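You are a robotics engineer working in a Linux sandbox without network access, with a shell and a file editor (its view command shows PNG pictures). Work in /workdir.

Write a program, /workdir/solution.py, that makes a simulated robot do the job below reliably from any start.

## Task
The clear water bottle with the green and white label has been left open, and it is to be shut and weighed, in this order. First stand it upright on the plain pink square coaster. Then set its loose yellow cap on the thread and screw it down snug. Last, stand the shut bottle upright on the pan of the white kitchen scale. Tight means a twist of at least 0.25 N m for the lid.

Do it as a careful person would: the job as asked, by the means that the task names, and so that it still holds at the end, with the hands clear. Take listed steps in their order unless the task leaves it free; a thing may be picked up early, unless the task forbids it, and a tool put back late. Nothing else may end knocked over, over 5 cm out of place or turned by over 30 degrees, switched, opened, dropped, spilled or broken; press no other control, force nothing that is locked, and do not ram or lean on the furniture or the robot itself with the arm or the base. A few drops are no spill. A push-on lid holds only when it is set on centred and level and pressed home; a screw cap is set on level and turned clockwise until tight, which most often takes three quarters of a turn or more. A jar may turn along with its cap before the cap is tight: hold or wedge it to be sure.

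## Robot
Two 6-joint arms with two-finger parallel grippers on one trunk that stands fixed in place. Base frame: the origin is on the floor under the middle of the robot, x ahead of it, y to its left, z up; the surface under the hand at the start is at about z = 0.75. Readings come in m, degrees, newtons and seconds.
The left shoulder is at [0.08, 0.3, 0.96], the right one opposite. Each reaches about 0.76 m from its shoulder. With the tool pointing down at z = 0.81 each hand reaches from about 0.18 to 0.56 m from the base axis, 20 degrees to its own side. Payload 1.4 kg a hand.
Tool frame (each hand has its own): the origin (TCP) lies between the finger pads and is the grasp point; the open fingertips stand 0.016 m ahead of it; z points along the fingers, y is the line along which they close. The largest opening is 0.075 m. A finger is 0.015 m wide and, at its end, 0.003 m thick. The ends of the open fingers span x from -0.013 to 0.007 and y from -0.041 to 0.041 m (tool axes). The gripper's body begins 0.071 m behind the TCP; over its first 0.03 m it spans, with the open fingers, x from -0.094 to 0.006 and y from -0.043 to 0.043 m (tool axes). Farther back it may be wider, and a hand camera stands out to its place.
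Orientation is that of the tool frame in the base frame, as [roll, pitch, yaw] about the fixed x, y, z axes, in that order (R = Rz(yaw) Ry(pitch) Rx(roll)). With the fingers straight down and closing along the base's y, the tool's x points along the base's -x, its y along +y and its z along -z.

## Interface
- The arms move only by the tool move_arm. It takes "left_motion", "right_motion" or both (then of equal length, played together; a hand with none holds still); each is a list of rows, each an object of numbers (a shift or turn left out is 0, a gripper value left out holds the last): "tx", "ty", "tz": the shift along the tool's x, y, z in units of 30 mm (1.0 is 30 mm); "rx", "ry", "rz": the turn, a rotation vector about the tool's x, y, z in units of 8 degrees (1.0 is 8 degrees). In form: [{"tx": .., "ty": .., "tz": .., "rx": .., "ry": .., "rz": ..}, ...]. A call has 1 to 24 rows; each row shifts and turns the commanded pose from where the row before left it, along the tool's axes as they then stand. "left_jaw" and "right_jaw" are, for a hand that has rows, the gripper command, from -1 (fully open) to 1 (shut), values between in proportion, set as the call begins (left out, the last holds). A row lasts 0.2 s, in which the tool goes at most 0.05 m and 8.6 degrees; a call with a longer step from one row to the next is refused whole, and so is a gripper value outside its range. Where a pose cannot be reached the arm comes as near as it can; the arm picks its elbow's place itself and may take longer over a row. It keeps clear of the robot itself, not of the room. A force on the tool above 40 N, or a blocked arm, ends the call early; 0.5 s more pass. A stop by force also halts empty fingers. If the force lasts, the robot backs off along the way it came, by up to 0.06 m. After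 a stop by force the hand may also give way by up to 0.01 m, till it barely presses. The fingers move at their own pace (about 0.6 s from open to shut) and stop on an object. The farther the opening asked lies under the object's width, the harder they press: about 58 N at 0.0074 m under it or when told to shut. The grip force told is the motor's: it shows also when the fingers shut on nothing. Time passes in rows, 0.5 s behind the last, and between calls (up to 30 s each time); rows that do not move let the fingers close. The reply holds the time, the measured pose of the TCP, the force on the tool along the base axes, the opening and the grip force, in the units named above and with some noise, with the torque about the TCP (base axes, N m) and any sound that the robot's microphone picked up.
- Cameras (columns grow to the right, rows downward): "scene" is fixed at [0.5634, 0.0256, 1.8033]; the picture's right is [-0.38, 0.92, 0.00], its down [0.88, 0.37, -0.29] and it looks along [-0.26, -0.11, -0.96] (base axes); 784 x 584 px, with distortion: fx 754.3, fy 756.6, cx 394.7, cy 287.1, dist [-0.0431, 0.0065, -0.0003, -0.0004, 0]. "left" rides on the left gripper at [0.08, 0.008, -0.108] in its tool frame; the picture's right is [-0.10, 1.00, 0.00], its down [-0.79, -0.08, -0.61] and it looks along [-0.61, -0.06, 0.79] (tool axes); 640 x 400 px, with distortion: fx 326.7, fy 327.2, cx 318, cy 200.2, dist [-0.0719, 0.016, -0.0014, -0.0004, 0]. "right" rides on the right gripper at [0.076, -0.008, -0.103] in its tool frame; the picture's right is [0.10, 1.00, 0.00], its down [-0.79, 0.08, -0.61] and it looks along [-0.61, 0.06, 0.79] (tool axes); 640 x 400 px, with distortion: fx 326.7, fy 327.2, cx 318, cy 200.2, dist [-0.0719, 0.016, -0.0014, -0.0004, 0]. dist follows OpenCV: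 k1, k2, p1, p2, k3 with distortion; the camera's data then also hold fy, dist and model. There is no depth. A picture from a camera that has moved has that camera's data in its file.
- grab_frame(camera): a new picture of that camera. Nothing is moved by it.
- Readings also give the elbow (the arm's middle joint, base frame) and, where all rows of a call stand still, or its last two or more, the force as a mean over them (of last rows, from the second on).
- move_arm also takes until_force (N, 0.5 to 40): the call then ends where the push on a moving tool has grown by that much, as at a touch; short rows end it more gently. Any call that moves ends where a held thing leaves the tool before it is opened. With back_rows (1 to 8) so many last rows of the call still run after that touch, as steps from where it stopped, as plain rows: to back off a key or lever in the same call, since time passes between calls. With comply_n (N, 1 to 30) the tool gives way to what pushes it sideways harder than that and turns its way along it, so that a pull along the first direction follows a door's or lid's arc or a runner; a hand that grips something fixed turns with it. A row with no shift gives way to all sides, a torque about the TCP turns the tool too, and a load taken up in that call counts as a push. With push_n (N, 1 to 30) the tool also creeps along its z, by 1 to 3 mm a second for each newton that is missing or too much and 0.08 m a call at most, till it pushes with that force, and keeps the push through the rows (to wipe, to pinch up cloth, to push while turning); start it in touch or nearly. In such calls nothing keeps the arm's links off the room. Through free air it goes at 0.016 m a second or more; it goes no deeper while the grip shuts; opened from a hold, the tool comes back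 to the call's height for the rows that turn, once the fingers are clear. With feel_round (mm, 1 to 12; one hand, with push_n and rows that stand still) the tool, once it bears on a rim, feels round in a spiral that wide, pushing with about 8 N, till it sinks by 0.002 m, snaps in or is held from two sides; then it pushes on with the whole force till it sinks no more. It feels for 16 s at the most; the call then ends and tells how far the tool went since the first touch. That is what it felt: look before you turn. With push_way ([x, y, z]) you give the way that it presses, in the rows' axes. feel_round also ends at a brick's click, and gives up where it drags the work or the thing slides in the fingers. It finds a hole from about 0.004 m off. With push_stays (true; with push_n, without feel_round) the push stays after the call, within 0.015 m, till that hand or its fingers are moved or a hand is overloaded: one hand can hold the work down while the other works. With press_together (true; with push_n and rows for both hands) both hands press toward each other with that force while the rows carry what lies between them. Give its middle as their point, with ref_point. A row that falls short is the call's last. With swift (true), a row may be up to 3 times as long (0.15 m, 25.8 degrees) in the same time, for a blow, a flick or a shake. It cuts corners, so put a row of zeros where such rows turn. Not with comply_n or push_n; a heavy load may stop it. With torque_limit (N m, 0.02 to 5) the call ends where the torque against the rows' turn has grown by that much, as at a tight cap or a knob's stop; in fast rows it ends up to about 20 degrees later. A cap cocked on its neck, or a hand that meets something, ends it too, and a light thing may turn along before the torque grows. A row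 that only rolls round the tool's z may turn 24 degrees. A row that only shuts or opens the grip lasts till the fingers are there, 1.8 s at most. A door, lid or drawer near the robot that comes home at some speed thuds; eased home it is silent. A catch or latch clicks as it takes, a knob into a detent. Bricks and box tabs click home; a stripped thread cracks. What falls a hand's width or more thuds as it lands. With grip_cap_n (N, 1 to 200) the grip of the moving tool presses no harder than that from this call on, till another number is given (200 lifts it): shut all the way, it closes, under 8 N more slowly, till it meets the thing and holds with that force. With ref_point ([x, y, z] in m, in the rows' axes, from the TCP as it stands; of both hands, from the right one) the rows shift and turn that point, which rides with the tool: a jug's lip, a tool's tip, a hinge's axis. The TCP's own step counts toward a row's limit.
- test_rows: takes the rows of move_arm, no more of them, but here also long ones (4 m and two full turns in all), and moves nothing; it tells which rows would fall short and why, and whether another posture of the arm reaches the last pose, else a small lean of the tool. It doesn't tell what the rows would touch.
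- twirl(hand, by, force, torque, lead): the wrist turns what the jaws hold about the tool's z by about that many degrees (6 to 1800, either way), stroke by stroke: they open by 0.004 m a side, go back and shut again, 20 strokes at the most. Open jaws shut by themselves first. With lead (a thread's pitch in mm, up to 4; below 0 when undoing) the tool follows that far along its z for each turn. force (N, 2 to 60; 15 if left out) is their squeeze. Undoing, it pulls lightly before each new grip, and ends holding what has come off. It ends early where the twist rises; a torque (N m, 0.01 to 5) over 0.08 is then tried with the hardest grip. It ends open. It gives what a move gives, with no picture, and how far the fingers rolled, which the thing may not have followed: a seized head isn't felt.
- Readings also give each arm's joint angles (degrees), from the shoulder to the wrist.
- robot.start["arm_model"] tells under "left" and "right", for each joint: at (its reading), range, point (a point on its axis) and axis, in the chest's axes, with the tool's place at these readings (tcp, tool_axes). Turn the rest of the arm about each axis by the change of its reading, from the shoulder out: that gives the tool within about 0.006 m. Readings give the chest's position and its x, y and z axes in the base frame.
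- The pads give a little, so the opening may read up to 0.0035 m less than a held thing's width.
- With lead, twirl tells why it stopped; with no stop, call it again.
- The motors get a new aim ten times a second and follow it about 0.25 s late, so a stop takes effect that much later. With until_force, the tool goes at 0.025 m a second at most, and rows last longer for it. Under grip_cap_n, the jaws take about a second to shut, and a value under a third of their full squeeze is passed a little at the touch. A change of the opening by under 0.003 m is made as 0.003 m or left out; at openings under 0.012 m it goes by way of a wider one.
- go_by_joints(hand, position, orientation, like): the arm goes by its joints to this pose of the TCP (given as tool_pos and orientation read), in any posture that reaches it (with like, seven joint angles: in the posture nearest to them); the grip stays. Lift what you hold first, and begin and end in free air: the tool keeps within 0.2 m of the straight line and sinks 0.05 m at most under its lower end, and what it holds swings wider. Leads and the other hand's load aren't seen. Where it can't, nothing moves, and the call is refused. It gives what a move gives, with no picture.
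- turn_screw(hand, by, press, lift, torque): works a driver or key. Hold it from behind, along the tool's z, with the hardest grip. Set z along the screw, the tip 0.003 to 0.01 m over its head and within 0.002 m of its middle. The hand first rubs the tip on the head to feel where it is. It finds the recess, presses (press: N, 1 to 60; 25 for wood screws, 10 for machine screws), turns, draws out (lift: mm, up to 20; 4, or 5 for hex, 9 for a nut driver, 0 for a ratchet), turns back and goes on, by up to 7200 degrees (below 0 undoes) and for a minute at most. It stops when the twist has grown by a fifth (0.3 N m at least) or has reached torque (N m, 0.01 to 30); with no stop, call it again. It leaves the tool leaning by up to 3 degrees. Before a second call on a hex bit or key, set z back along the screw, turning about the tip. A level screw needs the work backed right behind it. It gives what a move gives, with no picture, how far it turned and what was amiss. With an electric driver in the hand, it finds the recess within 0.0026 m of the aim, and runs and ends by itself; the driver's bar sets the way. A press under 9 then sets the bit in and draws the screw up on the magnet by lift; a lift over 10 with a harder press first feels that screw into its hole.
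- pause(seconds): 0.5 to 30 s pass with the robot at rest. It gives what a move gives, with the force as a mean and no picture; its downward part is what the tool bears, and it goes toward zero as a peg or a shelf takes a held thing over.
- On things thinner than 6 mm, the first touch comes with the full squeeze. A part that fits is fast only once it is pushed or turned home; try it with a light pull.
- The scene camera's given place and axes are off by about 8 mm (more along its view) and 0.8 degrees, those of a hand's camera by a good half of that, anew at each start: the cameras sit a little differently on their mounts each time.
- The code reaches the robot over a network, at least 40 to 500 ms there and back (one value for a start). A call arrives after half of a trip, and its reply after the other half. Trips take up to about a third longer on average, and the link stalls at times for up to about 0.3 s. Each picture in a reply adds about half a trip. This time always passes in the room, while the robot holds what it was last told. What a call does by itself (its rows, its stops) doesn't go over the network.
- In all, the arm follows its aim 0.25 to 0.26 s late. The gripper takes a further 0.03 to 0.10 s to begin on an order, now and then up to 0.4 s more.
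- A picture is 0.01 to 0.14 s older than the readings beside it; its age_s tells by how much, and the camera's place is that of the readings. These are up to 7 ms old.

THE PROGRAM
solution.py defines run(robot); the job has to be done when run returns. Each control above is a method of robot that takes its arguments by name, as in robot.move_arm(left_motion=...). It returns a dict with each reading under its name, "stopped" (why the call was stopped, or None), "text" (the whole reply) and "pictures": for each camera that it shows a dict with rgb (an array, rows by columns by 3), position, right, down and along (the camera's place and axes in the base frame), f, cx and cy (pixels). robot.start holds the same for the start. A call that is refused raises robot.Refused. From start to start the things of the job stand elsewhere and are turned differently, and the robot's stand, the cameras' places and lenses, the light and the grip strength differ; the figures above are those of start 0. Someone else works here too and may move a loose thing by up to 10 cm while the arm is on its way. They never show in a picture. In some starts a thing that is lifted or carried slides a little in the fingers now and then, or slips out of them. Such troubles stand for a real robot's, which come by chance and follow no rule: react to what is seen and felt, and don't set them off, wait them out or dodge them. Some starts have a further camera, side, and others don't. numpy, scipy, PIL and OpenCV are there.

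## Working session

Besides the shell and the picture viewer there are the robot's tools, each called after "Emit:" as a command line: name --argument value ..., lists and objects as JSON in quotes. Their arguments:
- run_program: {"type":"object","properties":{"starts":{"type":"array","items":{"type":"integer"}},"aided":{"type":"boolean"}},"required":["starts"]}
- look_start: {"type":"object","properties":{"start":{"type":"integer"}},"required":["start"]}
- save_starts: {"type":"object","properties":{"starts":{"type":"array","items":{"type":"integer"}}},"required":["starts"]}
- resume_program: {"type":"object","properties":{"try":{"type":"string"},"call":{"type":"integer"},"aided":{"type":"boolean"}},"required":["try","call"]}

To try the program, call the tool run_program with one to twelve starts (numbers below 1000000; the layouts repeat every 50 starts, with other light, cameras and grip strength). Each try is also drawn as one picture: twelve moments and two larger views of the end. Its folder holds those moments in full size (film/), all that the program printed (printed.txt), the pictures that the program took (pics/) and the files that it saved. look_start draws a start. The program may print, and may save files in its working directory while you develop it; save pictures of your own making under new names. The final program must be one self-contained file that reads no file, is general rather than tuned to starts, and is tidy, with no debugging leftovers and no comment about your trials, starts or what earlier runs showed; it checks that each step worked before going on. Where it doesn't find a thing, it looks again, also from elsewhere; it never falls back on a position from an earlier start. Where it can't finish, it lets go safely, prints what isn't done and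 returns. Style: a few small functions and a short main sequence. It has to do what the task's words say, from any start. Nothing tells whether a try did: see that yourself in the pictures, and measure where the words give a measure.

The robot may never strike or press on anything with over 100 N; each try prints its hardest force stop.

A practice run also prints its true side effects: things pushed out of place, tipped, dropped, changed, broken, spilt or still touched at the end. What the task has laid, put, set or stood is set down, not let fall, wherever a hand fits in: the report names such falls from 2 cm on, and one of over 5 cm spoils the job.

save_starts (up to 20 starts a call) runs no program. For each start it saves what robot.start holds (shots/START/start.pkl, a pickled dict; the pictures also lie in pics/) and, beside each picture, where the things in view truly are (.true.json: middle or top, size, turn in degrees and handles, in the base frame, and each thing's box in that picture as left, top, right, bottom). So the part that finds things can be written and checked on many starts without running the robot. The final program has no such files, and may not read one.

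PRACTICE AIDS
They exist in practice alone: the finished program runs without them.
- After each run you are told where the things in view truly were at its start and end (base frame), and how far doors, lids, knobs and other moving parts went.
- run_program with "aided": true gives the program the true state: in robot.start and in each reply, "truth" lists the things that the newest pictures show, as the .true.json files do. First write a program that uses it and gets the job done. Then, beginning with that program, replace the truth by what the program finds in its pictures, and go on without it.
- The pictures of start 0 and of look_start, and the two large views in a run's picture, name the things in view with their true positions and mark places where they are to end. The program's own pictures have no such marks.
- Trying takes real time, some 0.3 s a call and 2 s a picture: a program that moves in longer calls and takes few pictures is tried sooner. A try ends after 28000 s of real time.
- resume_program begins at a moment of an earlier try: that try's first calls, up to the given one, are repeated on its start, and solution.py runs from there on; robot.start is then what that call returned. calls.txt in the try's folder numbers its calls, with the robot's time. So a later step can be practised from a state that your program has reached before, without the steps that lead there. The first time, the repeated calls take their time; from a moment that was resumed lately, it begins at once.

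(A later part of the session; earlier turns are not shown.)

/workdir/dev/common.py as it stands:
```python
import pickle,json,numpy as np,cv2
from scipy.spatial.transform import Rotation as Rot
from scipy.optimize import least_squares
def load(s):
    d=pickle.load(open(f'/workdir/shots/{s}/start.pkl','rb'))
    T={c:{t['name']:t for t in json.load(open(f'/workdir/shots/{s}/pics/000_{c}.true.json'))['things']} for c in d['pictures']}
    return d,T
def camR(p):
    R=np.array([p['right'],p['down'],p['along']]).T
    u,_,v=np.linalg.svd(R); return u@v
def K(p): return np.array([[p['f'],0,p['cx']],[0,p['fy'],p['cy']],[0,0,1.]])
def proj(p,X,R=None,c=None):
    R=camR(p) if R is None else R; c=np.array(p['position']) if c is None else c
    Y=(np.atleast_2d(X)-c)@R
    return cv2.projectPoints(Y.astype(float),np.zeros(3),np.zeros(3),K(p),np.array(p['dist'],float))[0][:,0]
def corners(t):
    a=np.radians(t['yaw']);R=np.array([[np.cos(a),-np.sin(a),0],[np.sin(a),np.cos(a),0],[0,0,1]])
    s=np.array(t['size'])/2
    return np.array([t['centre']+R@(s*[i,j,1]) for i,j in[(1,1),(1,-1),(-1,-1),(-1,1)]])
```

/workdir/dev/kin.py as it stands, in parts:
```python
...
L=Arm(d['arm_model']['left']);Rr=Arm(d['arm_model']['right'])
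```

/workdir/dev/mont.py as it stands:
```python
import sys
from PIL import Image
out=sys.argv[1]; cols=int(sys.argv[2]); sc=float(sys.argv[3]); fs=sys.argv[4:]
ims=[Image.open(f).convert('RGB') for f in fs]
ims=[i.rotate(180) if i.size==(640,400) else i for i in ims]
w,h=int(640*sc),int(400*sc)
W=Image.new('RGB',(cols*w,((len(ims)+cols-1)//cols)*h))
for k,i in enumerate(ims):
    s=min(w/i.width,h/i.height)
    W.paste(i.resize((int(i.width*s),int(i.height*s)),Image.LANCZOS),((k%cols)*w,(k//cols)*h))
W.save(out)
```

View /tmp/m.png

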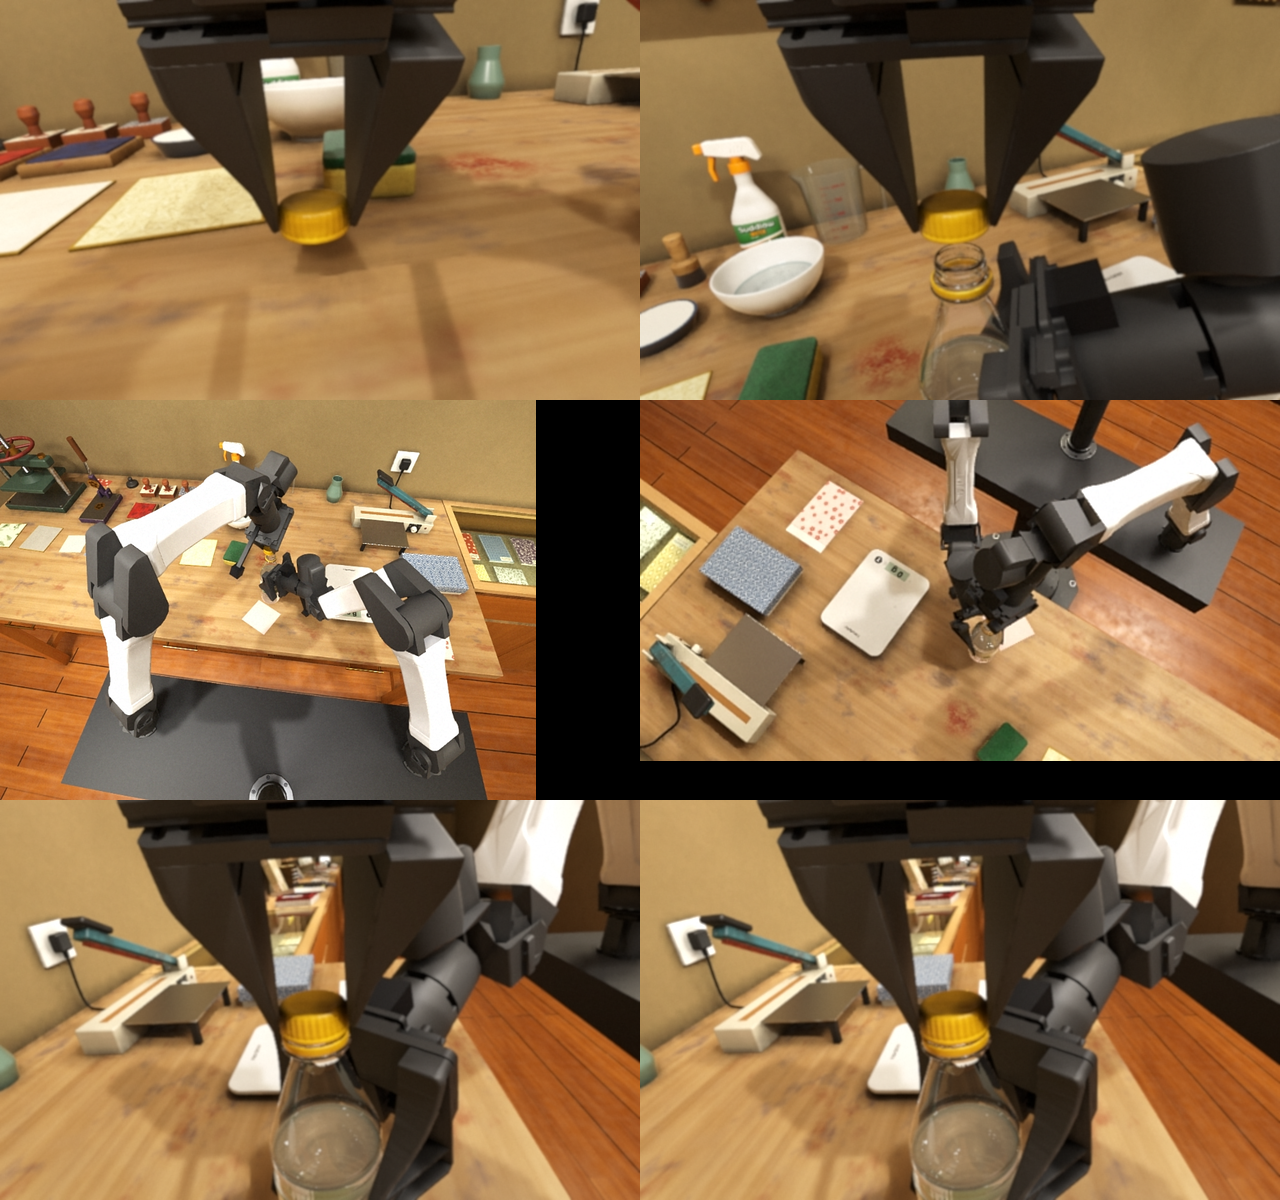

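```bash
cd /workdir/dev; wc -l e*.py; cat e1.py | head -40; python3 - <<E
from common import *
print('s  bottle(x,y) rR rL | coaster rR rL | cap rL dCoaster | pan rR | cams')
for s in range(40):
    d,T=load(s);A={}
    for c in T: A.update(T[c])
    g=lambda n,k='centre': np.array(A[n][k][:2]) if n in A else np.array([np.nan]*2)
    b,c,l,p=g('water bottle'),g('pink pulp coaster'),g('lid'),g('kitchen scale pan','top')
    r=lambda v,y: np.hypot(v[0]-.06,v[1]-y)
    print(s,b,'%.2f %.2f'%(r(b,-.3),r(b,.3)),'|',c,'%.2f %.2f'%(r(c,-.3),r(c,.3)),'|',l,'%.2f %.2f'%(r(l,.3),np.linalg.norm(l-c)),'|',p,'%.2f'%r(p,-.3),'H' if d['pictures']['scene']['position'][2]<1.6 else 'O','side' in T)
E
```

```text
  15 e1.py
  21 e2.py
  16 e3.py
  27 e4.py
  79 total
from common import *
np.set_printoptions(precision=1,suppress=True,linewidth=200)
for s in range(20):
    d,T=load(s)
    for c in ['left','scene']:
        p=d['pictures'][c]; out=[]
        for n in ['lid','pink pulp coaster','rough cream art board','blank art board','kitchen scale tare button']:
            t=T[c].get(n)
            if t and 'box' in t:
                b=t['box']; 
                if n in('lid','kitchen scale tare button'): q=proj(p,t['centre'])[0]
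                else:
                    q=proj(p,corners(t)); q=(q.min(0)+q.max(0))/2
                out.append((n[:5],np.array([(b[0]+b[2])/2,(b[1]+b[3])/2])-q))
        print(s,c,*[f'{a} {b}' for a,b in out])
s  bottle(x,y) rR rL | coaster rR rL | cap rL dCoaster | pan rR | cams
0 [ 0.532 -0.047] 0.54 0.59 | [0.388 0.084] 0.51 0.39 | [0.43  0.231] 0.38 0.15 | [ 0.448 -0.239] 0.39 O False
1 [0.681 0.06 ] 0.72 0.67 | [0.478 0.065] 0.55 0.48 | [0.533 0.27 ] 0.47 0.21 | [ 0.551 -0.2  ] 0.50 H True
2 [ 0.651 -0.064] 0.64 0.69 | [0.439 0.159] 0.60 0.40 | [0.53  0.166] 0.49 0.09 | [ 0.548 -0.304] 0.49 O False
3 [0.576 0.016] 0.61 0.59 | [0.39  0.151] 0.56 0.36 | [0.48  0.288] 0.42 0.16 | [ 0.498 -0.182] 0.45 H True
4 [ 0.568 -0.056] 0.56 0.62 | [0.571 0.052] 0.62 0.57 | [0.48  0.205] 0.43 0.18 | [ 0.498 -0.265] 0.44 O False
5 [ 0.558 -0.057] 0.55 0.61 | [0.464 0.061] 0.54 0.47 | [0.525 0.22 ] 0.47 0.17 | [ 0.543 -0.25 ] 0.49 O False
6 [ 0.769 -0.032] 0.76 0.78 | [0.468 0.124] 0.59 0.44 | [0.536 0.22 ] 0.48 0.12 | [ 0.554 -0.25 ] 0.50 H True
7 [ 0.71  -0.134] 0.67 0.78 | [0.421 0.075] 0.52 0.43 | [0.48  0.235] 0.42 0.17 | [ 0.498 -0.235] 0.44 O False
8 [0.487 0.069] 0.56 0.49 | [0.472 0.192] 0.64 0.43 | [0.48  0.327] 0.42 0.14 | [ 0.498 -0.143] 0.47 O True
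9 [ 0.681 -0.01 ] 0.69 0.69 | [0.39  0.173] 0.58 0.35 | [0.48  0.211] 0.43 0.10 | [ 0.498 -0.259] 0.44 O False
10 [ 0.549 -0.079] 0.54 0.62 | [0.509 0.098] 0.60 0.49 | [0.533 0.22 ] 0.48 0.12 | [ 0.551 -0.25 ] 0.49 O False
11 [ 0.582 -0.067] 0.57 0.64 | [0.355 0.022] 0.44 0.41 | [0.419 0.22 ] 0.37 0.21 | [ 0.437 -0.25 ] 0.38 O False
12 [0.429 0.047] 0.51 0.45 | [0.45  0.236] 0.66 0.40 | [0.43  0.354] 0.37 0.12 | [ 0.448 -0.116] 0.43 O True
13 [ 0.464 -0.01 ] 0.50 0.51 | [ 0.342 -0.055] 0.37 0.45 | [0.382 0.17 ] 0.35 0.23 | [ 0.4 -0.3] 0.34 H True
14 [0.623 0.012] 0.64 0.63 | [0.463 0.07 ] 0.55 0.46 | [0.48  0.329] 0.42 0.26 | [ 0.498 -0.141] 0.47 O False
15 [0.678 0.054] 0.71 0.67 | [0.486 0.12 ] 0.60 0.46 | [0.48  0.293] 0.42 0.17 | [ 0.498 -0.177] 0.45 H True
16 [ 0.48  -0.028] 0.50 0.53 | [0.382 0.178] 0.58 0.34 | [0.445 0.27 ] 0.39 0.11 | [ 0.463 -0.2  ] 0.42 H True
17 [0.664 0.055] 0.70 0.65 | [0.496 0.126] 0.61 0.47 | [0.511 0.27 ] 0.45 0.14 | [ 0.529 -0.2  ] 0.48 H True
18 [0.622 0.018] 0.65 0.63 | [0.414 0.111] 0.54 0.40 | [0.43  0.205] 0.38 0.10 | [ 0.448 -0.265] 0.39 O False
19 [ 0.451 -0.022] 0.48 0.51 | [0.365 0.203] 0.59 0.32 | [0.48  0.249] 0.42 0.12 | [ 0.498 -0.221] 0.45 H True
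20 [0.615 0.003] 0.63 0.63 | [0.444 0.045] 0.52 0.46 | [0.48 0.17] 0.44 0.13 | [ 0.498 -0.3  ] 0.44 H True
21 [0.469 0.123] 0.59 0.45 | [0.451 0.251] 0.68 0.39 | [0.48  0.375] 0.43 0.13 | [ 0.498 -0.095] 0.48 O False
22 [0.579 0.092] 0.65 0.56 | [0.41  0.302] 0.70 0.35 | [0.53  0.338] 0.47 0.13 | [ 0.548 -0.132] 0.52 O False
23 [ 0.658 -0.029] 0.66 0.68 | [0.51  0.129] 0.62 0.48 | [0.539 0.22 ] 0.49 0.10 | [ 0.557 -0.25 ] 0.50 O False
24 [ 0.624 -0.007] 0.64 0.64 | [0.438 0.066] 0.53 0.44 | [0.48  0.191] 0.43 0.13 | [ 0.498 -0.279] 0.44 H True
25 [ 0.589 -0.084] 0.57 0.65 | [0.546 0.12 ] 0.64 0.52 | [0.574 0.22 ] 0.52 0.10 | [ 0.592 -0.25 ] 0.53 O True
26 [ 0.44  -0.098] 0.43 0.55 | [0.505 0.042] 0.56 0.51 | [0.43  0.186] 0.39 0.16 | [ 0.448 -0.284] 0.39 H True
27 [0.695 0.004] 0.70 0.70 | [0.379 0.275] 0.66 0.32 | [0.48  0.361] 0.42 0.13 | [ 0.498 -0.109] 0.48 O True
28 [ 0.661 -0.077] 0.64 0.71 | [ 0.508 -0.011] 0.53 0.55 | [0.54 0.17] 0.50 0.18 | [ 0.558 -0.3  ] 0.50 O False
29 [ 0.454 -0.041] 0.47 0.52 | [0.494 0.157] 0.63 0.46 | [0.385 0.27 ] 0.33 0.16 | [ 0.403 -0.2  ] 0.36 H True
30 [ 0.428 -0.102] 0.42 0.55 | [0.548 0.081] 0.62 0.53 | [0.458 0.22 ] 0.41 0.17 | [ 0.476 -0.25 ] 0.42 H True
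31 [ 0.418 -0.09 ] 0.42 0.53 | [0.49  0.059] 0.56 0.49 | [0.43 0.17] 0.39 0.13 | [ 0.448 -0.3  ] 0.39 O False
32 [ 0.607 -0.215] 0.55 0.75 | [ 0.471 -0.142] 0.44 0.60 | [0.53  0.099] 0.51 0.25 | [ 0.548 -0.371] 0.49 O False
33 [ 0.594 -0.086] 0.58 0.66 | [0.44  0.031] 0.50 0.47 | [0.439 0.22 ] 0.39 0.19 | [ 0.457 -0.25 ] 0.40 O False
34 [ 0.626 -0.011] 0.64 0.65 | [0.449 0.192] 0.63 0.40 | [0.559 0.27 ] 0.50 0.13 | [ 0.577 -0.2  ] 0.53 H True
35 [ 0.64  -0.144] 0.60 0.73 | [ 0.446 -0.049] 0.46 0.52 | [0.485 0.17 ] 0.44 0.22 | [ 0.503 -0.3  ] 0.44 O False
36 [ 0.664 -0.02 ] 0.67 0.68 | [0.462 0.136] 0.59 0.43 | [0.43 0.26] 0.37 0.13 | [ 0.448 -0.21 ] 0.40 O False
37 [0.457 0.095] 0.56 0.45 | [0.332 0.196] 0.57 0.29 | [0.43  0.395] 0.38 0.22 | [ 0.448 -0.075] 0.45 O False
38 [0.456 0.006] 0.50 0.49 | [0.518 0.148] 0.64 0.48 | [0.48 0.26] 0.42 0.12 | [ 0.498 -0.21 ] 0.45 O False
39 [0.51 0.08] 0.59 0.50 | [0.505 0.197] 0.67 0.46 | [0.53  0.372] 0.48 0.18 | [ 0.548 -0.098] 0.53 O False
```

```bash
cd /workdir; ls runs/007_start1/pics runs/007_start1; cat runs/007_start1/pics/099_left.json; echo; tail -5 runs/007_start1/calls.txt | cut -c1-300; cd dev; python3 - <<E
from common import *
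for s in range(40):
    d,T=load(s)
    miss=[(c,n) for c in ['scene'] for n in ['water bottle','lid','pink pulp coaster','kitchen scale'] if n not in T[c]]
    if miss or np.abs(np.array(d['chest axes'])-np.eye(3)).max()>0.002 or np.abs(np.array(d['chest position'])-[0,0,.96]).max()>0.001: print(s,miss,d['chest position'],d['chest axes'])
print(d['head pan, tilt'], d['pictures']['left'].keys())
print(d['text'][:1500])
E
```

```text
runs/007_start1:
calls.txt
film
film.png
l0.pkl
l1.pkl
l2.pkl
l3.pkl
l4.pkl
pics
printed.txt
solution.py

runs/007_start1/pics:
099_left.json
099_left.png
112_left.json
112_left.png
123_left.json
123_left.png
135_left.json
135_left.png
147_left.json
147_left.png
158_left.json
158_left.png
{"position": [0.4685, 0.1935, 1.0207], "right": [0.9864, 0.1402, 0.0853], "down": [-0.0317, -0.3475, 0.9371], "along": [0.161, -0.9272, -0.3383], "f": 326.7, "cx": 318.0, "cy": 200.2, "fy": 327.2, "dist": [-0.0719, 0.016, -0.0014, -0.0004, 0], "model": "radial", "age_s": 0.091}
126 160.6 s move_arm
127 162.1 s move_arm
128 163.5 s move_arm
129 164.9 s move_arm
130 165.1 s grab_frameTraceback (most recent call last):
  File "<stdin>", line 6, in <module>
KeyError: 'head pan, tilt'
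```

```bash
mkdir -p /workdir/dev/src; cd /workdir/dev; cat > src/head.py <<'E'
import cv2
import numpy as np
from scipy.spatial.transform import Rotation

TABLE = 0.75
UP = np.array([0.0, 0.0, 1.0])
E
cat > src/motion.py <<'E'


def unit(heading):
    return np.array([np.cos(np.radians(heading)), np.sin(np.radians(heading)), 0.0])


def turn(vector):
    return cv2.Rodrigues(np.asarray(vector, float))[0]


def rotvec(matrix):
    return Rotation.from_matrix(matrix).as_rotvec()


def tool_axes(heading, tilt):
    """Fingers closing level, leaning by tilt from straight down toward heading."""
    return Rotation.from_euler("ZY", [heading, -tilt], degrees=True).as_matrix() @ np.diag([-1.0, 1.0, -1.0])


class Arm:
    JOINTS = [0, 1, 3, 4, 5, 6]
    FRICTION = np.radians([0.25, 0.6, 0.55, 0.5, 0.4, 0.25])
    STIFFNESS = np.array([80, 80, 80, 20, 10, 10.])

    def __init__(self, robot, side, readings):
        self.robot, self.side, self.readings = robot, side, readings
        model, chest = robot.start["arm_model"][side], np.array(robot.start["chest position"])
        self.zero = np.radians(model["at"])[self.JOINTS]
        self.limits = np.radians(model["range"])[self.JOINTS].T
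        self.points = np.array(model["point"])[self.JOINTS] + chest
        self.axes = np.array(model["axis"])[self.JOINTS]
        self.axes /= np.linalg.norm(self.axes, axis=1)[:, None]
        self.tool = np.array(model["tcp"]) + chest, Rotation.from_matrix(np.array(model["tool_axes"]).T).as_matrix()
        self.sent = self.pose()
        self.q = self.solve(*self.sent, self.zero)[0]
        self.lead, self.bias, self.load = np.zeros(6), np.zeros(6), 0.0

    def read(self, name):
        return np.array(self.readings[f"{self.side}_{name}"])

    def pose(self):
        return self.read("tool_pos"), Rotation.from_euler("xyz", self.read("orientation"), degrees=True).as_matrix()

    def heading_to(self, point):
        return np.degrees(np.arctan2(*(point - self.points[0])[1::-1]))

    def forward(self, q):
        R, shift, points, axes = np.eye(3), np.zeros(3), [], []
        for axis, point, angle in zip(self.axes, self.points, q - self.zero):
            points.append(R @ point + shift)
            axes.append(R @ axis)
            step = turn(axis * angle)
            R, shift = R @ step, shift + R @ (point - step @ point)
        p = R @ self.tool[0] + shift
        return p, R @ self.tool[1], np.hstack([np.cross(axes, p - points), axes]).T

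    def solve(self, p, R, q=None):
        q = self.q if q is None else q
        weight = np.array([1, 1, 1, 0.2, 0.2, 0.2])
        for _ in range(60):
            at, axes, J = self.forward(q)
            error, J = weight * np.r_[p - at, rotvec(R @ axes.T)], weight[:, None] * J
            if np.linalg.norm(error) < 5e-5:
                return q, True
            step = np.linalg.solve(J.T @ J + 1e-4 * np.eye(6), J.T @ error)
            q = np.clip(q + step * min(1, 0.3 / np.abs(step).max()), self.limits[0] + 0.05, self.limits[1] - 0.05)
        return q, False

    def play(self, path, **options):
        rows = []
        for q in path:
            self.lead = np.clip(self.lead + 4 * (q - self.q), -self.FRICTION, self.FRICTION)
            self.q = q
            sag = self.load * self.forward(q)[2][2] / self.STIFFNESS
            p, R, _ = self.forward(q + self.lead + self.bias + sag)
            shift, spin = self.sent[1].T @ (p - self.sent[0]) / 0.03, np.degrees(rotvec(self.sent[1].T @ R)) / 8
            parts = int(max(np.linalg.norm(shift) / 1.6, np.linalg.norm(spin) / 1.05)) + 1
            for i in range(parts):
                step = np.r_[turn(-np.radians(8 * spin) * i / parts) @ shift, spin] / parts
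                rows.append(dict(zip(("tx", "ty", "tz", "rx", "ry", "rz"), step.tolist())))
            self.sent = p, R
        for i in range(0, len(rows), 24):
            self.readings.update(self.robot.move_arm(**{f"{self.side}_motion": rows[i:i + 24]}, **options))
            if self.readings["stopped"]:
                print('STOPPED', self.readings["stopped"])
                return False
        return True

    def line(self, p, R=None, speed=0.15):
        p0, R0, _ = self.forward(self.q)
        spin = np.zeros(3) if R is None else rotvec(R @ R0.T)
        n = int(max(np.linalg.norm(p - p0), 0.3 * np.linalg.norm(spin)) / speed / 0.2) + 2
        path = [self.q]
        for share in 0.5 - 0.5 * np.cos(np.pi * np.arange(1, n + 1) / n):
            path.append(self.solve(p0 + share * (p - p0), turn(share * spin) @ R0, path[-1])[0])
        return path[1:]

    def move(self, p, R=None, speed=0.15, **options):
        return self.play(self.line(p, R, speed), **options)
E
cat > src/gather.py <<'E'
import pickle
np.set_printoptions(precision=4,suppress=True,linewidth=200)
def run(robot):
    rd=dict(robot.start);L=Arm(robot,'left',rd);R=Arm(robot,'right',rd)
    log=[];shots=[]
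    T={t['name']:t for t in rd['truth']}
    g=lambda n,k='centre': np.r_[T[n][k][:2],TABLE]
    b,c,l,p=g('water bottle'),g('pink pulp coaster'),g('lid'),g('kitchen scale pan','top')
    def mv(a,P,h,t,**k):
        ok=a.solve(P,tool_axes(h,t))[1]
        a.move(P,tool_axes(h,t),**k)
        qm=a.solve(*a.pose())[0];qc=a.solve(*a.sent)[0]
        log.append(dict(side=a.side,q=a.q,qm=qm,qc=qc,J=a.forward(qm)[2],F=np.r_[a.read('wrist_force'),a.read('torque')]))
        return ok
    def snap(cam,tag):
        d=robot.grab_frame(camera=cam);pic=dict(d['pictures'][cam])
        pic['png']=cv2.imencode('.png',pic.pop('rgb'))[1]
        shots.append(dict(tag=tag,cam=cam,pic=pic,rd={k:v for k,v in d.items() if k not in('pictures','text')}))
    park=lambda a:mv(a,np.array([.27,.5*np.sign(a.points[0][1]),1.04]),-25*np.sign(a.points[0][1]),15)
    park(L);park(R)
    for cam in robot.start['pictures']: snap(cam,'park')
    h=R.heading_to(b)
    s=0.14
    while not R.solve(b+.105*UP-s*unit(h),tool_axes(h,76))[1] and s>.06: s-=.01
    mv(R,b+.33*UP-s*unit(h),h,55);snap('right','bottle_high')
    print(s,mv(R,b+.105*UP-s*unit(h),h,76));snap('right','bottle_far')
    mv(R,b+.105*UP-.06*unit(h),h,76);snap('right','bottle_near')
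    mv(R,b+.105*UP-s*unit(h),h,76);mv(R,b+.33*UP-s*unit(h),h,55)
    h=R.heading_to(p);mv(R,p+.2*UP-.12*unit(h),h,20);snap('right','scale')
    park(R)
    h=L.heading_to(l)
    mv(L,l+.3*UP-.05*unit(h),h,20)
    mv(L,l+.12*UP-.05*unit(h),h,30);snap('left','cap_far')
    mv(L,l+.045*UP-.02*unit(h),h,30);snap('left','cap_near')
    mv(L,l+.3*UP-.05*unit(h),h,20)
    h=L.heading_to(c)-20
    mv(L,c+.28*UP-.14*unit(h),h,12);snap('left','coaster')
    h=L.heading_to(b)
    for t in (30,38,45,55):
        if L.solve(b+.26*UP,tool_axes(h,t))[1]:
            mv(L,b+.3*UP-.03*unit(h),h,t);mv(L,b+.25*UP,h,t);snap('left','neck');break
    pickle.dump(dict(log=log,shots=shots,model=robot.start['arm_model']),open('data.pkl','wb'))
E
cat > build.sh <<'E'
cd /workdir/dev/src; cat "$@" > /workdir/solution.py; python3 -m py_compile /workdir/solution.py
E
bash build.sh head.py motion.py gather.py
```

```text
(no output)
```

Emit:
run_program --starts '[0,1]' --aided true

```text
start 0: the program ran to its end; ended at 39 s after 27 calls; force stops 0; side effects: none; picture: runs/011_start0/film.png
truly, at the start (base frame, m): water bottle middle [0.532, -0.047, 0.856], turned -176.0 degrees; pink pulp coaster middle [0.388, 0.084, 0.751], turned -73.0 degrees; kitchen scale pan top [0.448, -0.239, 0.768], turned -90.0 degrees; kitchen scale tare button middle [0.344, -0.294, 0.769], slid to -0.0 (shut 0.0, open 0.002); kitchen scale middle [0.43, -0.239, 0.759], turned -90.0 degrees; lid middle [0.43, 0.231, 0.756], turned -90.0 degrees; pink cards in an open sleeve middle [0.37, -0.45, 0.751], turned -90.0 degrees; sponge middle [0.6, 0.215, 0.766]; rough cream art board middle [0.605, 0.36, 0.751], turned -88.0 degrees; blue wave gift box lid middle [0.59, -0.49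, 0.779], turned -88.0 degrees; blue wave gift box middle [0.59, -0.49, 0.77], turned -88.0 degrees; blank art board middle [0.61, 0.51, 0.751], turned -92.0 degrees; rinsing bowl middle [0.78, 0.23, 0.784], turned -90.0 degrees; dish of rice paste middle [0.78, 0.39, 0.761], turned -90.0 degrees; blank art board middle [0.61, 0.66, 0.751], turned -87.0 degrees
truly, at the end (base frame, m): water bottle middle [0.532, -0.047, 0.856], turned -176.0 degrees; pink pulp coaster middle [0.388, 0.084, 0.751], turned -73.0 degrees; kitchen scale pan top [0.448, -0.239, 0.768], turned -90.0 degrees; pink cards in an open sleeve middle [0.37, -0.45, 0.751], turned -90.0 degrees; kitchen scale middle [0.43, -0.239, 0.759], turned -90.0 degrees; kitchen scale tare button middle [0.344, -0.294, 0.769], slid to -0.0 (shut 0.0, open 0.002); sponge middle [0.6, 0.215, 0.766]; lid middle [0.43, 0.231, 0.756], turned -90.0 degrees; blue wave gift box lid middle [0.59, -0.49, 0.779], turned -88.0 degrees; blue wave gift box middle [0.59, -0.49, 0.77], turned -88.0 degrees; right bench drawer middle [0.478, -0.264, 0.63], slid to 0.0 (shut 0.0, open 0.36)
truly, parts that move: kitchen scale tare button slides from 0 (shut) to 2 (open) mm: -0 at the start, -0 to -0 on the way, -0 at the end; right bench drawer slides from 0 (shut) to 360 (open) mm: 0 at the start, 0 to 0 on the way, 0 at the end; middle bench drawer slides from 0 (shut) to 360 (open) mm: 0 at the start, 0 to 0 on the way, 0 at the end
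0.14 True

start 1: the program ran to its end; ended at 39 s after 25 calls; force stops 0; side effects: none; picture: runs/011_start1/film.png
truly, at the start (base frame, m): water bottle middle [0.681, 0.06, 0.856], turned -51.0 degrees; pink pulp coaster middle [0.478, 0.065, 0.751], turned -114.0 degrees; kitchen scale pan top [0.551, -0.2, 0.768], turned -90.0 degrees; kitchen scale tare button middle [0.447, -0.255, 0.769], slid to -0.0 (shut 0.0, open 0.002); lid middle [0.533, 0.27, 0.756], turned -90.0 degrees; pink cards in an open sleeve middle [0.42, -0.45, 0.751], turned -90.0 degrees; kitchen scale middle [0.533, -0.2, 0.759], turned -90.0 degrees; right bench drawer middle [0.528, -0.264, 0.63], slid to 0.0 (shut 0.0, open 0.36); middle bench drawer middle [0.528, 0.351, 0.63], slid to 0.0 (shut 0.0, open 0.36); sponge middle [0.65, 0.215, 0.766]; rough cream art board middle [0.655, 0.36, 0.751], turned -88.0 degrees; blue wave gift box lid middle [0.64, -0.49, 0.779], turned -88.0 degrees; blue wave gift box middle [0.64, -0.49, 0.77], turned -88.0 degrees; blank art board middle [0.66, 0.51, 0.751], turned -92.0 degrees
truly, at the end (base frame, m): water bottle middle [0.681, 0.06, 0.856], turned -51.0 degrees; pink pulp coaster middle [0.478, 0.065, 0.751], turned -114.0 degrees; kitchen scale pan top [0.551, -0.2, 0.768], turned -90.0 degrees; pink cards in an open sleeve middle [0.42, -0.45, 0.751], turned -90.0 degrees; lid middle [0.533, 0.27, 0.756], turned -90.0 degrees; sponge middle [0.65, 0.215, 0.766]; kitchen scale tare button middle [0.447, -0.255, 0.769], slid to -0.0 (shut 0.0, open 0.002); rough cream art board middle [0.655, 0.36, 0.751], turned -88.0 degrees; blue wave gift box lid middle [0.64, -0.49, 0.779], turned -88.0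 degrees
truly, parts that move: kitchen scale tare button slides from 0 (shut) to 2 (open) mm: -0 at the start, -0 to -0 on the way, -0 at the end; right bench drawer slides from 0 (shut) to 360 (open) mm: 0 at the start, 0 to 0 on the way, 0 at the end; middle bench drawer slides from 0 (shut) to 360 (open) mm: 0 at the start, 0 to 0 on the way, 0 at the end
0.14 True
```

```bash
cd /workdir/runs/011_start1/pics; ls *.png | tr '\n' ' '; python3 /workdir/dev/mont.py /tmp/m.png 3 0.75 $(ls *.png | grep -v ^000)
```

```text
000_left.png 000_right.png 000_scene.png 000_side.png 004_scene.png 005_right.png 006_left.png 007_side.png 010_right.png 012_right.png 014_right.png 020_right.png 025_left.png 027_left.png 031_left.png 
```

View /tmp/m.png

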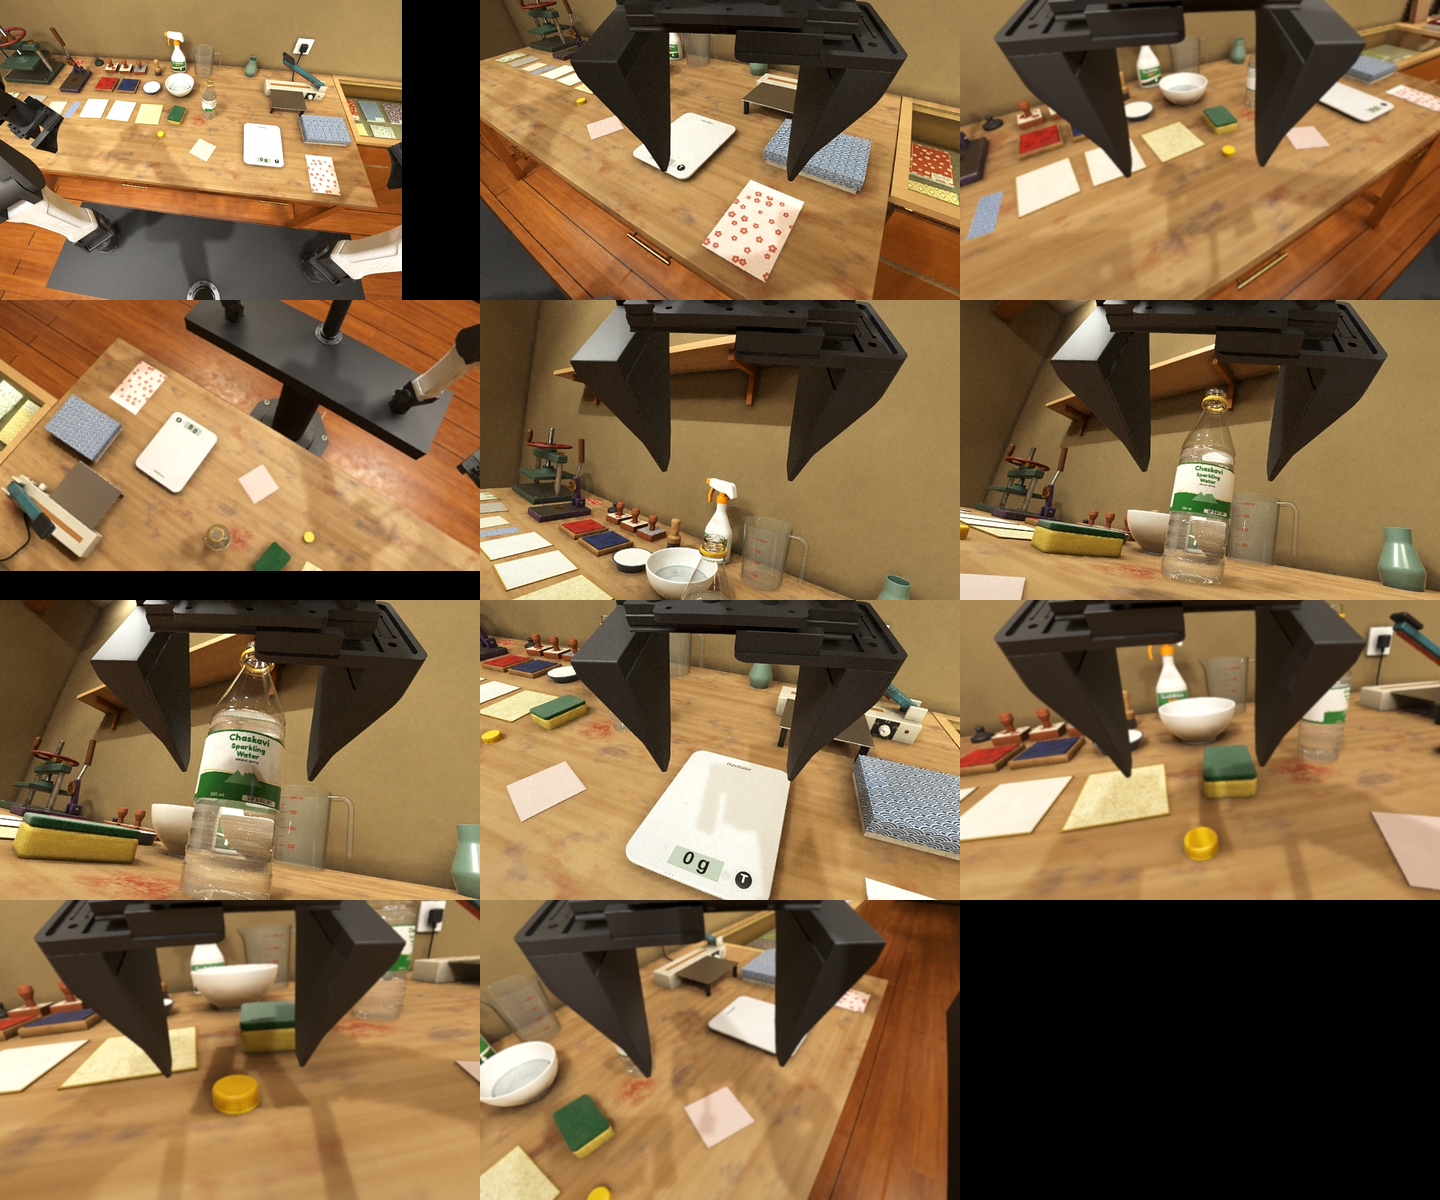

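```bash
cd /workdir; python3 - <<E
import pickle,glob,numpy as np
np.set_printoptions(precision=2,suppress=True,linewidth=200)
L=[l for f in glob.glob('runs/011*/data.pkl') for l in pickle.load(open(f,'rb'))['log']]
lag=np.array([l['qc']-l['qm'] for l in L]);tau=np.array([l['J'].T@l['F'] for l in L]);err=np.degrees([l['qm']-l['q'] for l in L])
for j in range(6): 
    a=np.polyfit(lag[:,j],tau[:,j],1);print(j,a,np.std(tau[:,j]-np.polyval(a,lag[:,j])).round(3),'|lag|',np.degrees(np.abs(lag[:,j]).mean()).round(2))
print(err)
print(np.array([l['J'][:3]@(l['qm']-l['q'])*1e3 for l in L]).std(0))
E
```

```text
0 [-54.9   -0.06] 0.242 |lag| 0.18
1 [-11.23   0.22] 0.894 |lag| 0.56
2 [-69.79   0.41] 1.233 |lag| 0.55
3 [19.03  0.49] 1.049 |lag| 0.41
4 [14.34  0.01] 0.11 |lag| 0.21
5 [-7.2 -0. ] 0.095 |lag| 0.2
[[-0.07  0.04  0.28 -0.09  0.02 -0.02]
 [ 0.06  0.49 -0.49  0.09 -0.11  0.12]
 [ 0.02 -0.41  0.62 -0.8   0.19  0.13]
 [ 0.29 -0.22  0.21 -0.09  0.48  0.17]
 [ 0.3  -0.26  0.23 -0.07  0.49  0.2 ]
 [ 0.41  0.34 -0.12  0.08  0.59  0.2 ]
 [ 0.11 -0.56  1.48 -0.91  0.16  0.18]
 [-0.13 -0.29  0.53  0.46  0.27 -0.1 ]
 [-0.02  0.23 -0.07  0.09 -0.27 -0.02]
 [ 0.05  0.91 -1.47  0.86 -0.01 -0.03]
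 [ 0.2   0.04 -0.3   0.35  0.21  0.19]
 [ 0.21  0.08 -0.17 -0.3   0.22  0.2 ]
 [ 0.18  0.05 -0.17  0.22  0.13  0.09]
 [-0.34  0.08  0.02  0.42 -0.37 -0.34]
 [-0.01  0.31 -0.58  0.16  0.09  0.11]
 [-0.33  0.32  0.3  -0.03 -0.23 -0.17]
 [-0.04  0.28 -0.63  0.75  0.1  -0.15]
 [ 0.46 -0.17  0.1   0.26  0.44  0.06]
 [ 0.12  0.2  -0.2  -0.2   0.02 -0.04]
 [ 0.42  0.38  0.1  -0.28  0.5   0.07]
 [-0.05  0.17  0.25 -0.02 -0.18  0.09]
 [-0.02  0.25 -0.08  0.13  0.04 -0.17]
 [-0.06 -0.01  0.52 -0.19 -0.02 -0.04]
 [ 0.04  0.4  -0.01 -0.78  0.2   0.  ]
 [ 0.61 -0.13  0.3   0.04  0.38  0.49]
 [ 0.24  0.39 -0.42 -0.37  0.25  0.26]
 [ 0.48  0.36  0.08 -0.13  0.48  0.51]
 [ 0.49  0.04  0.21 -0.04 -0.17  0.71]
 [ 0.31  0.13 -0.4  -0.33  0.39  0.09]
 [ 0.17 -0.55  0.59 -0.53  0.33  0.13]]
[1.59 1.35 1.52]
```

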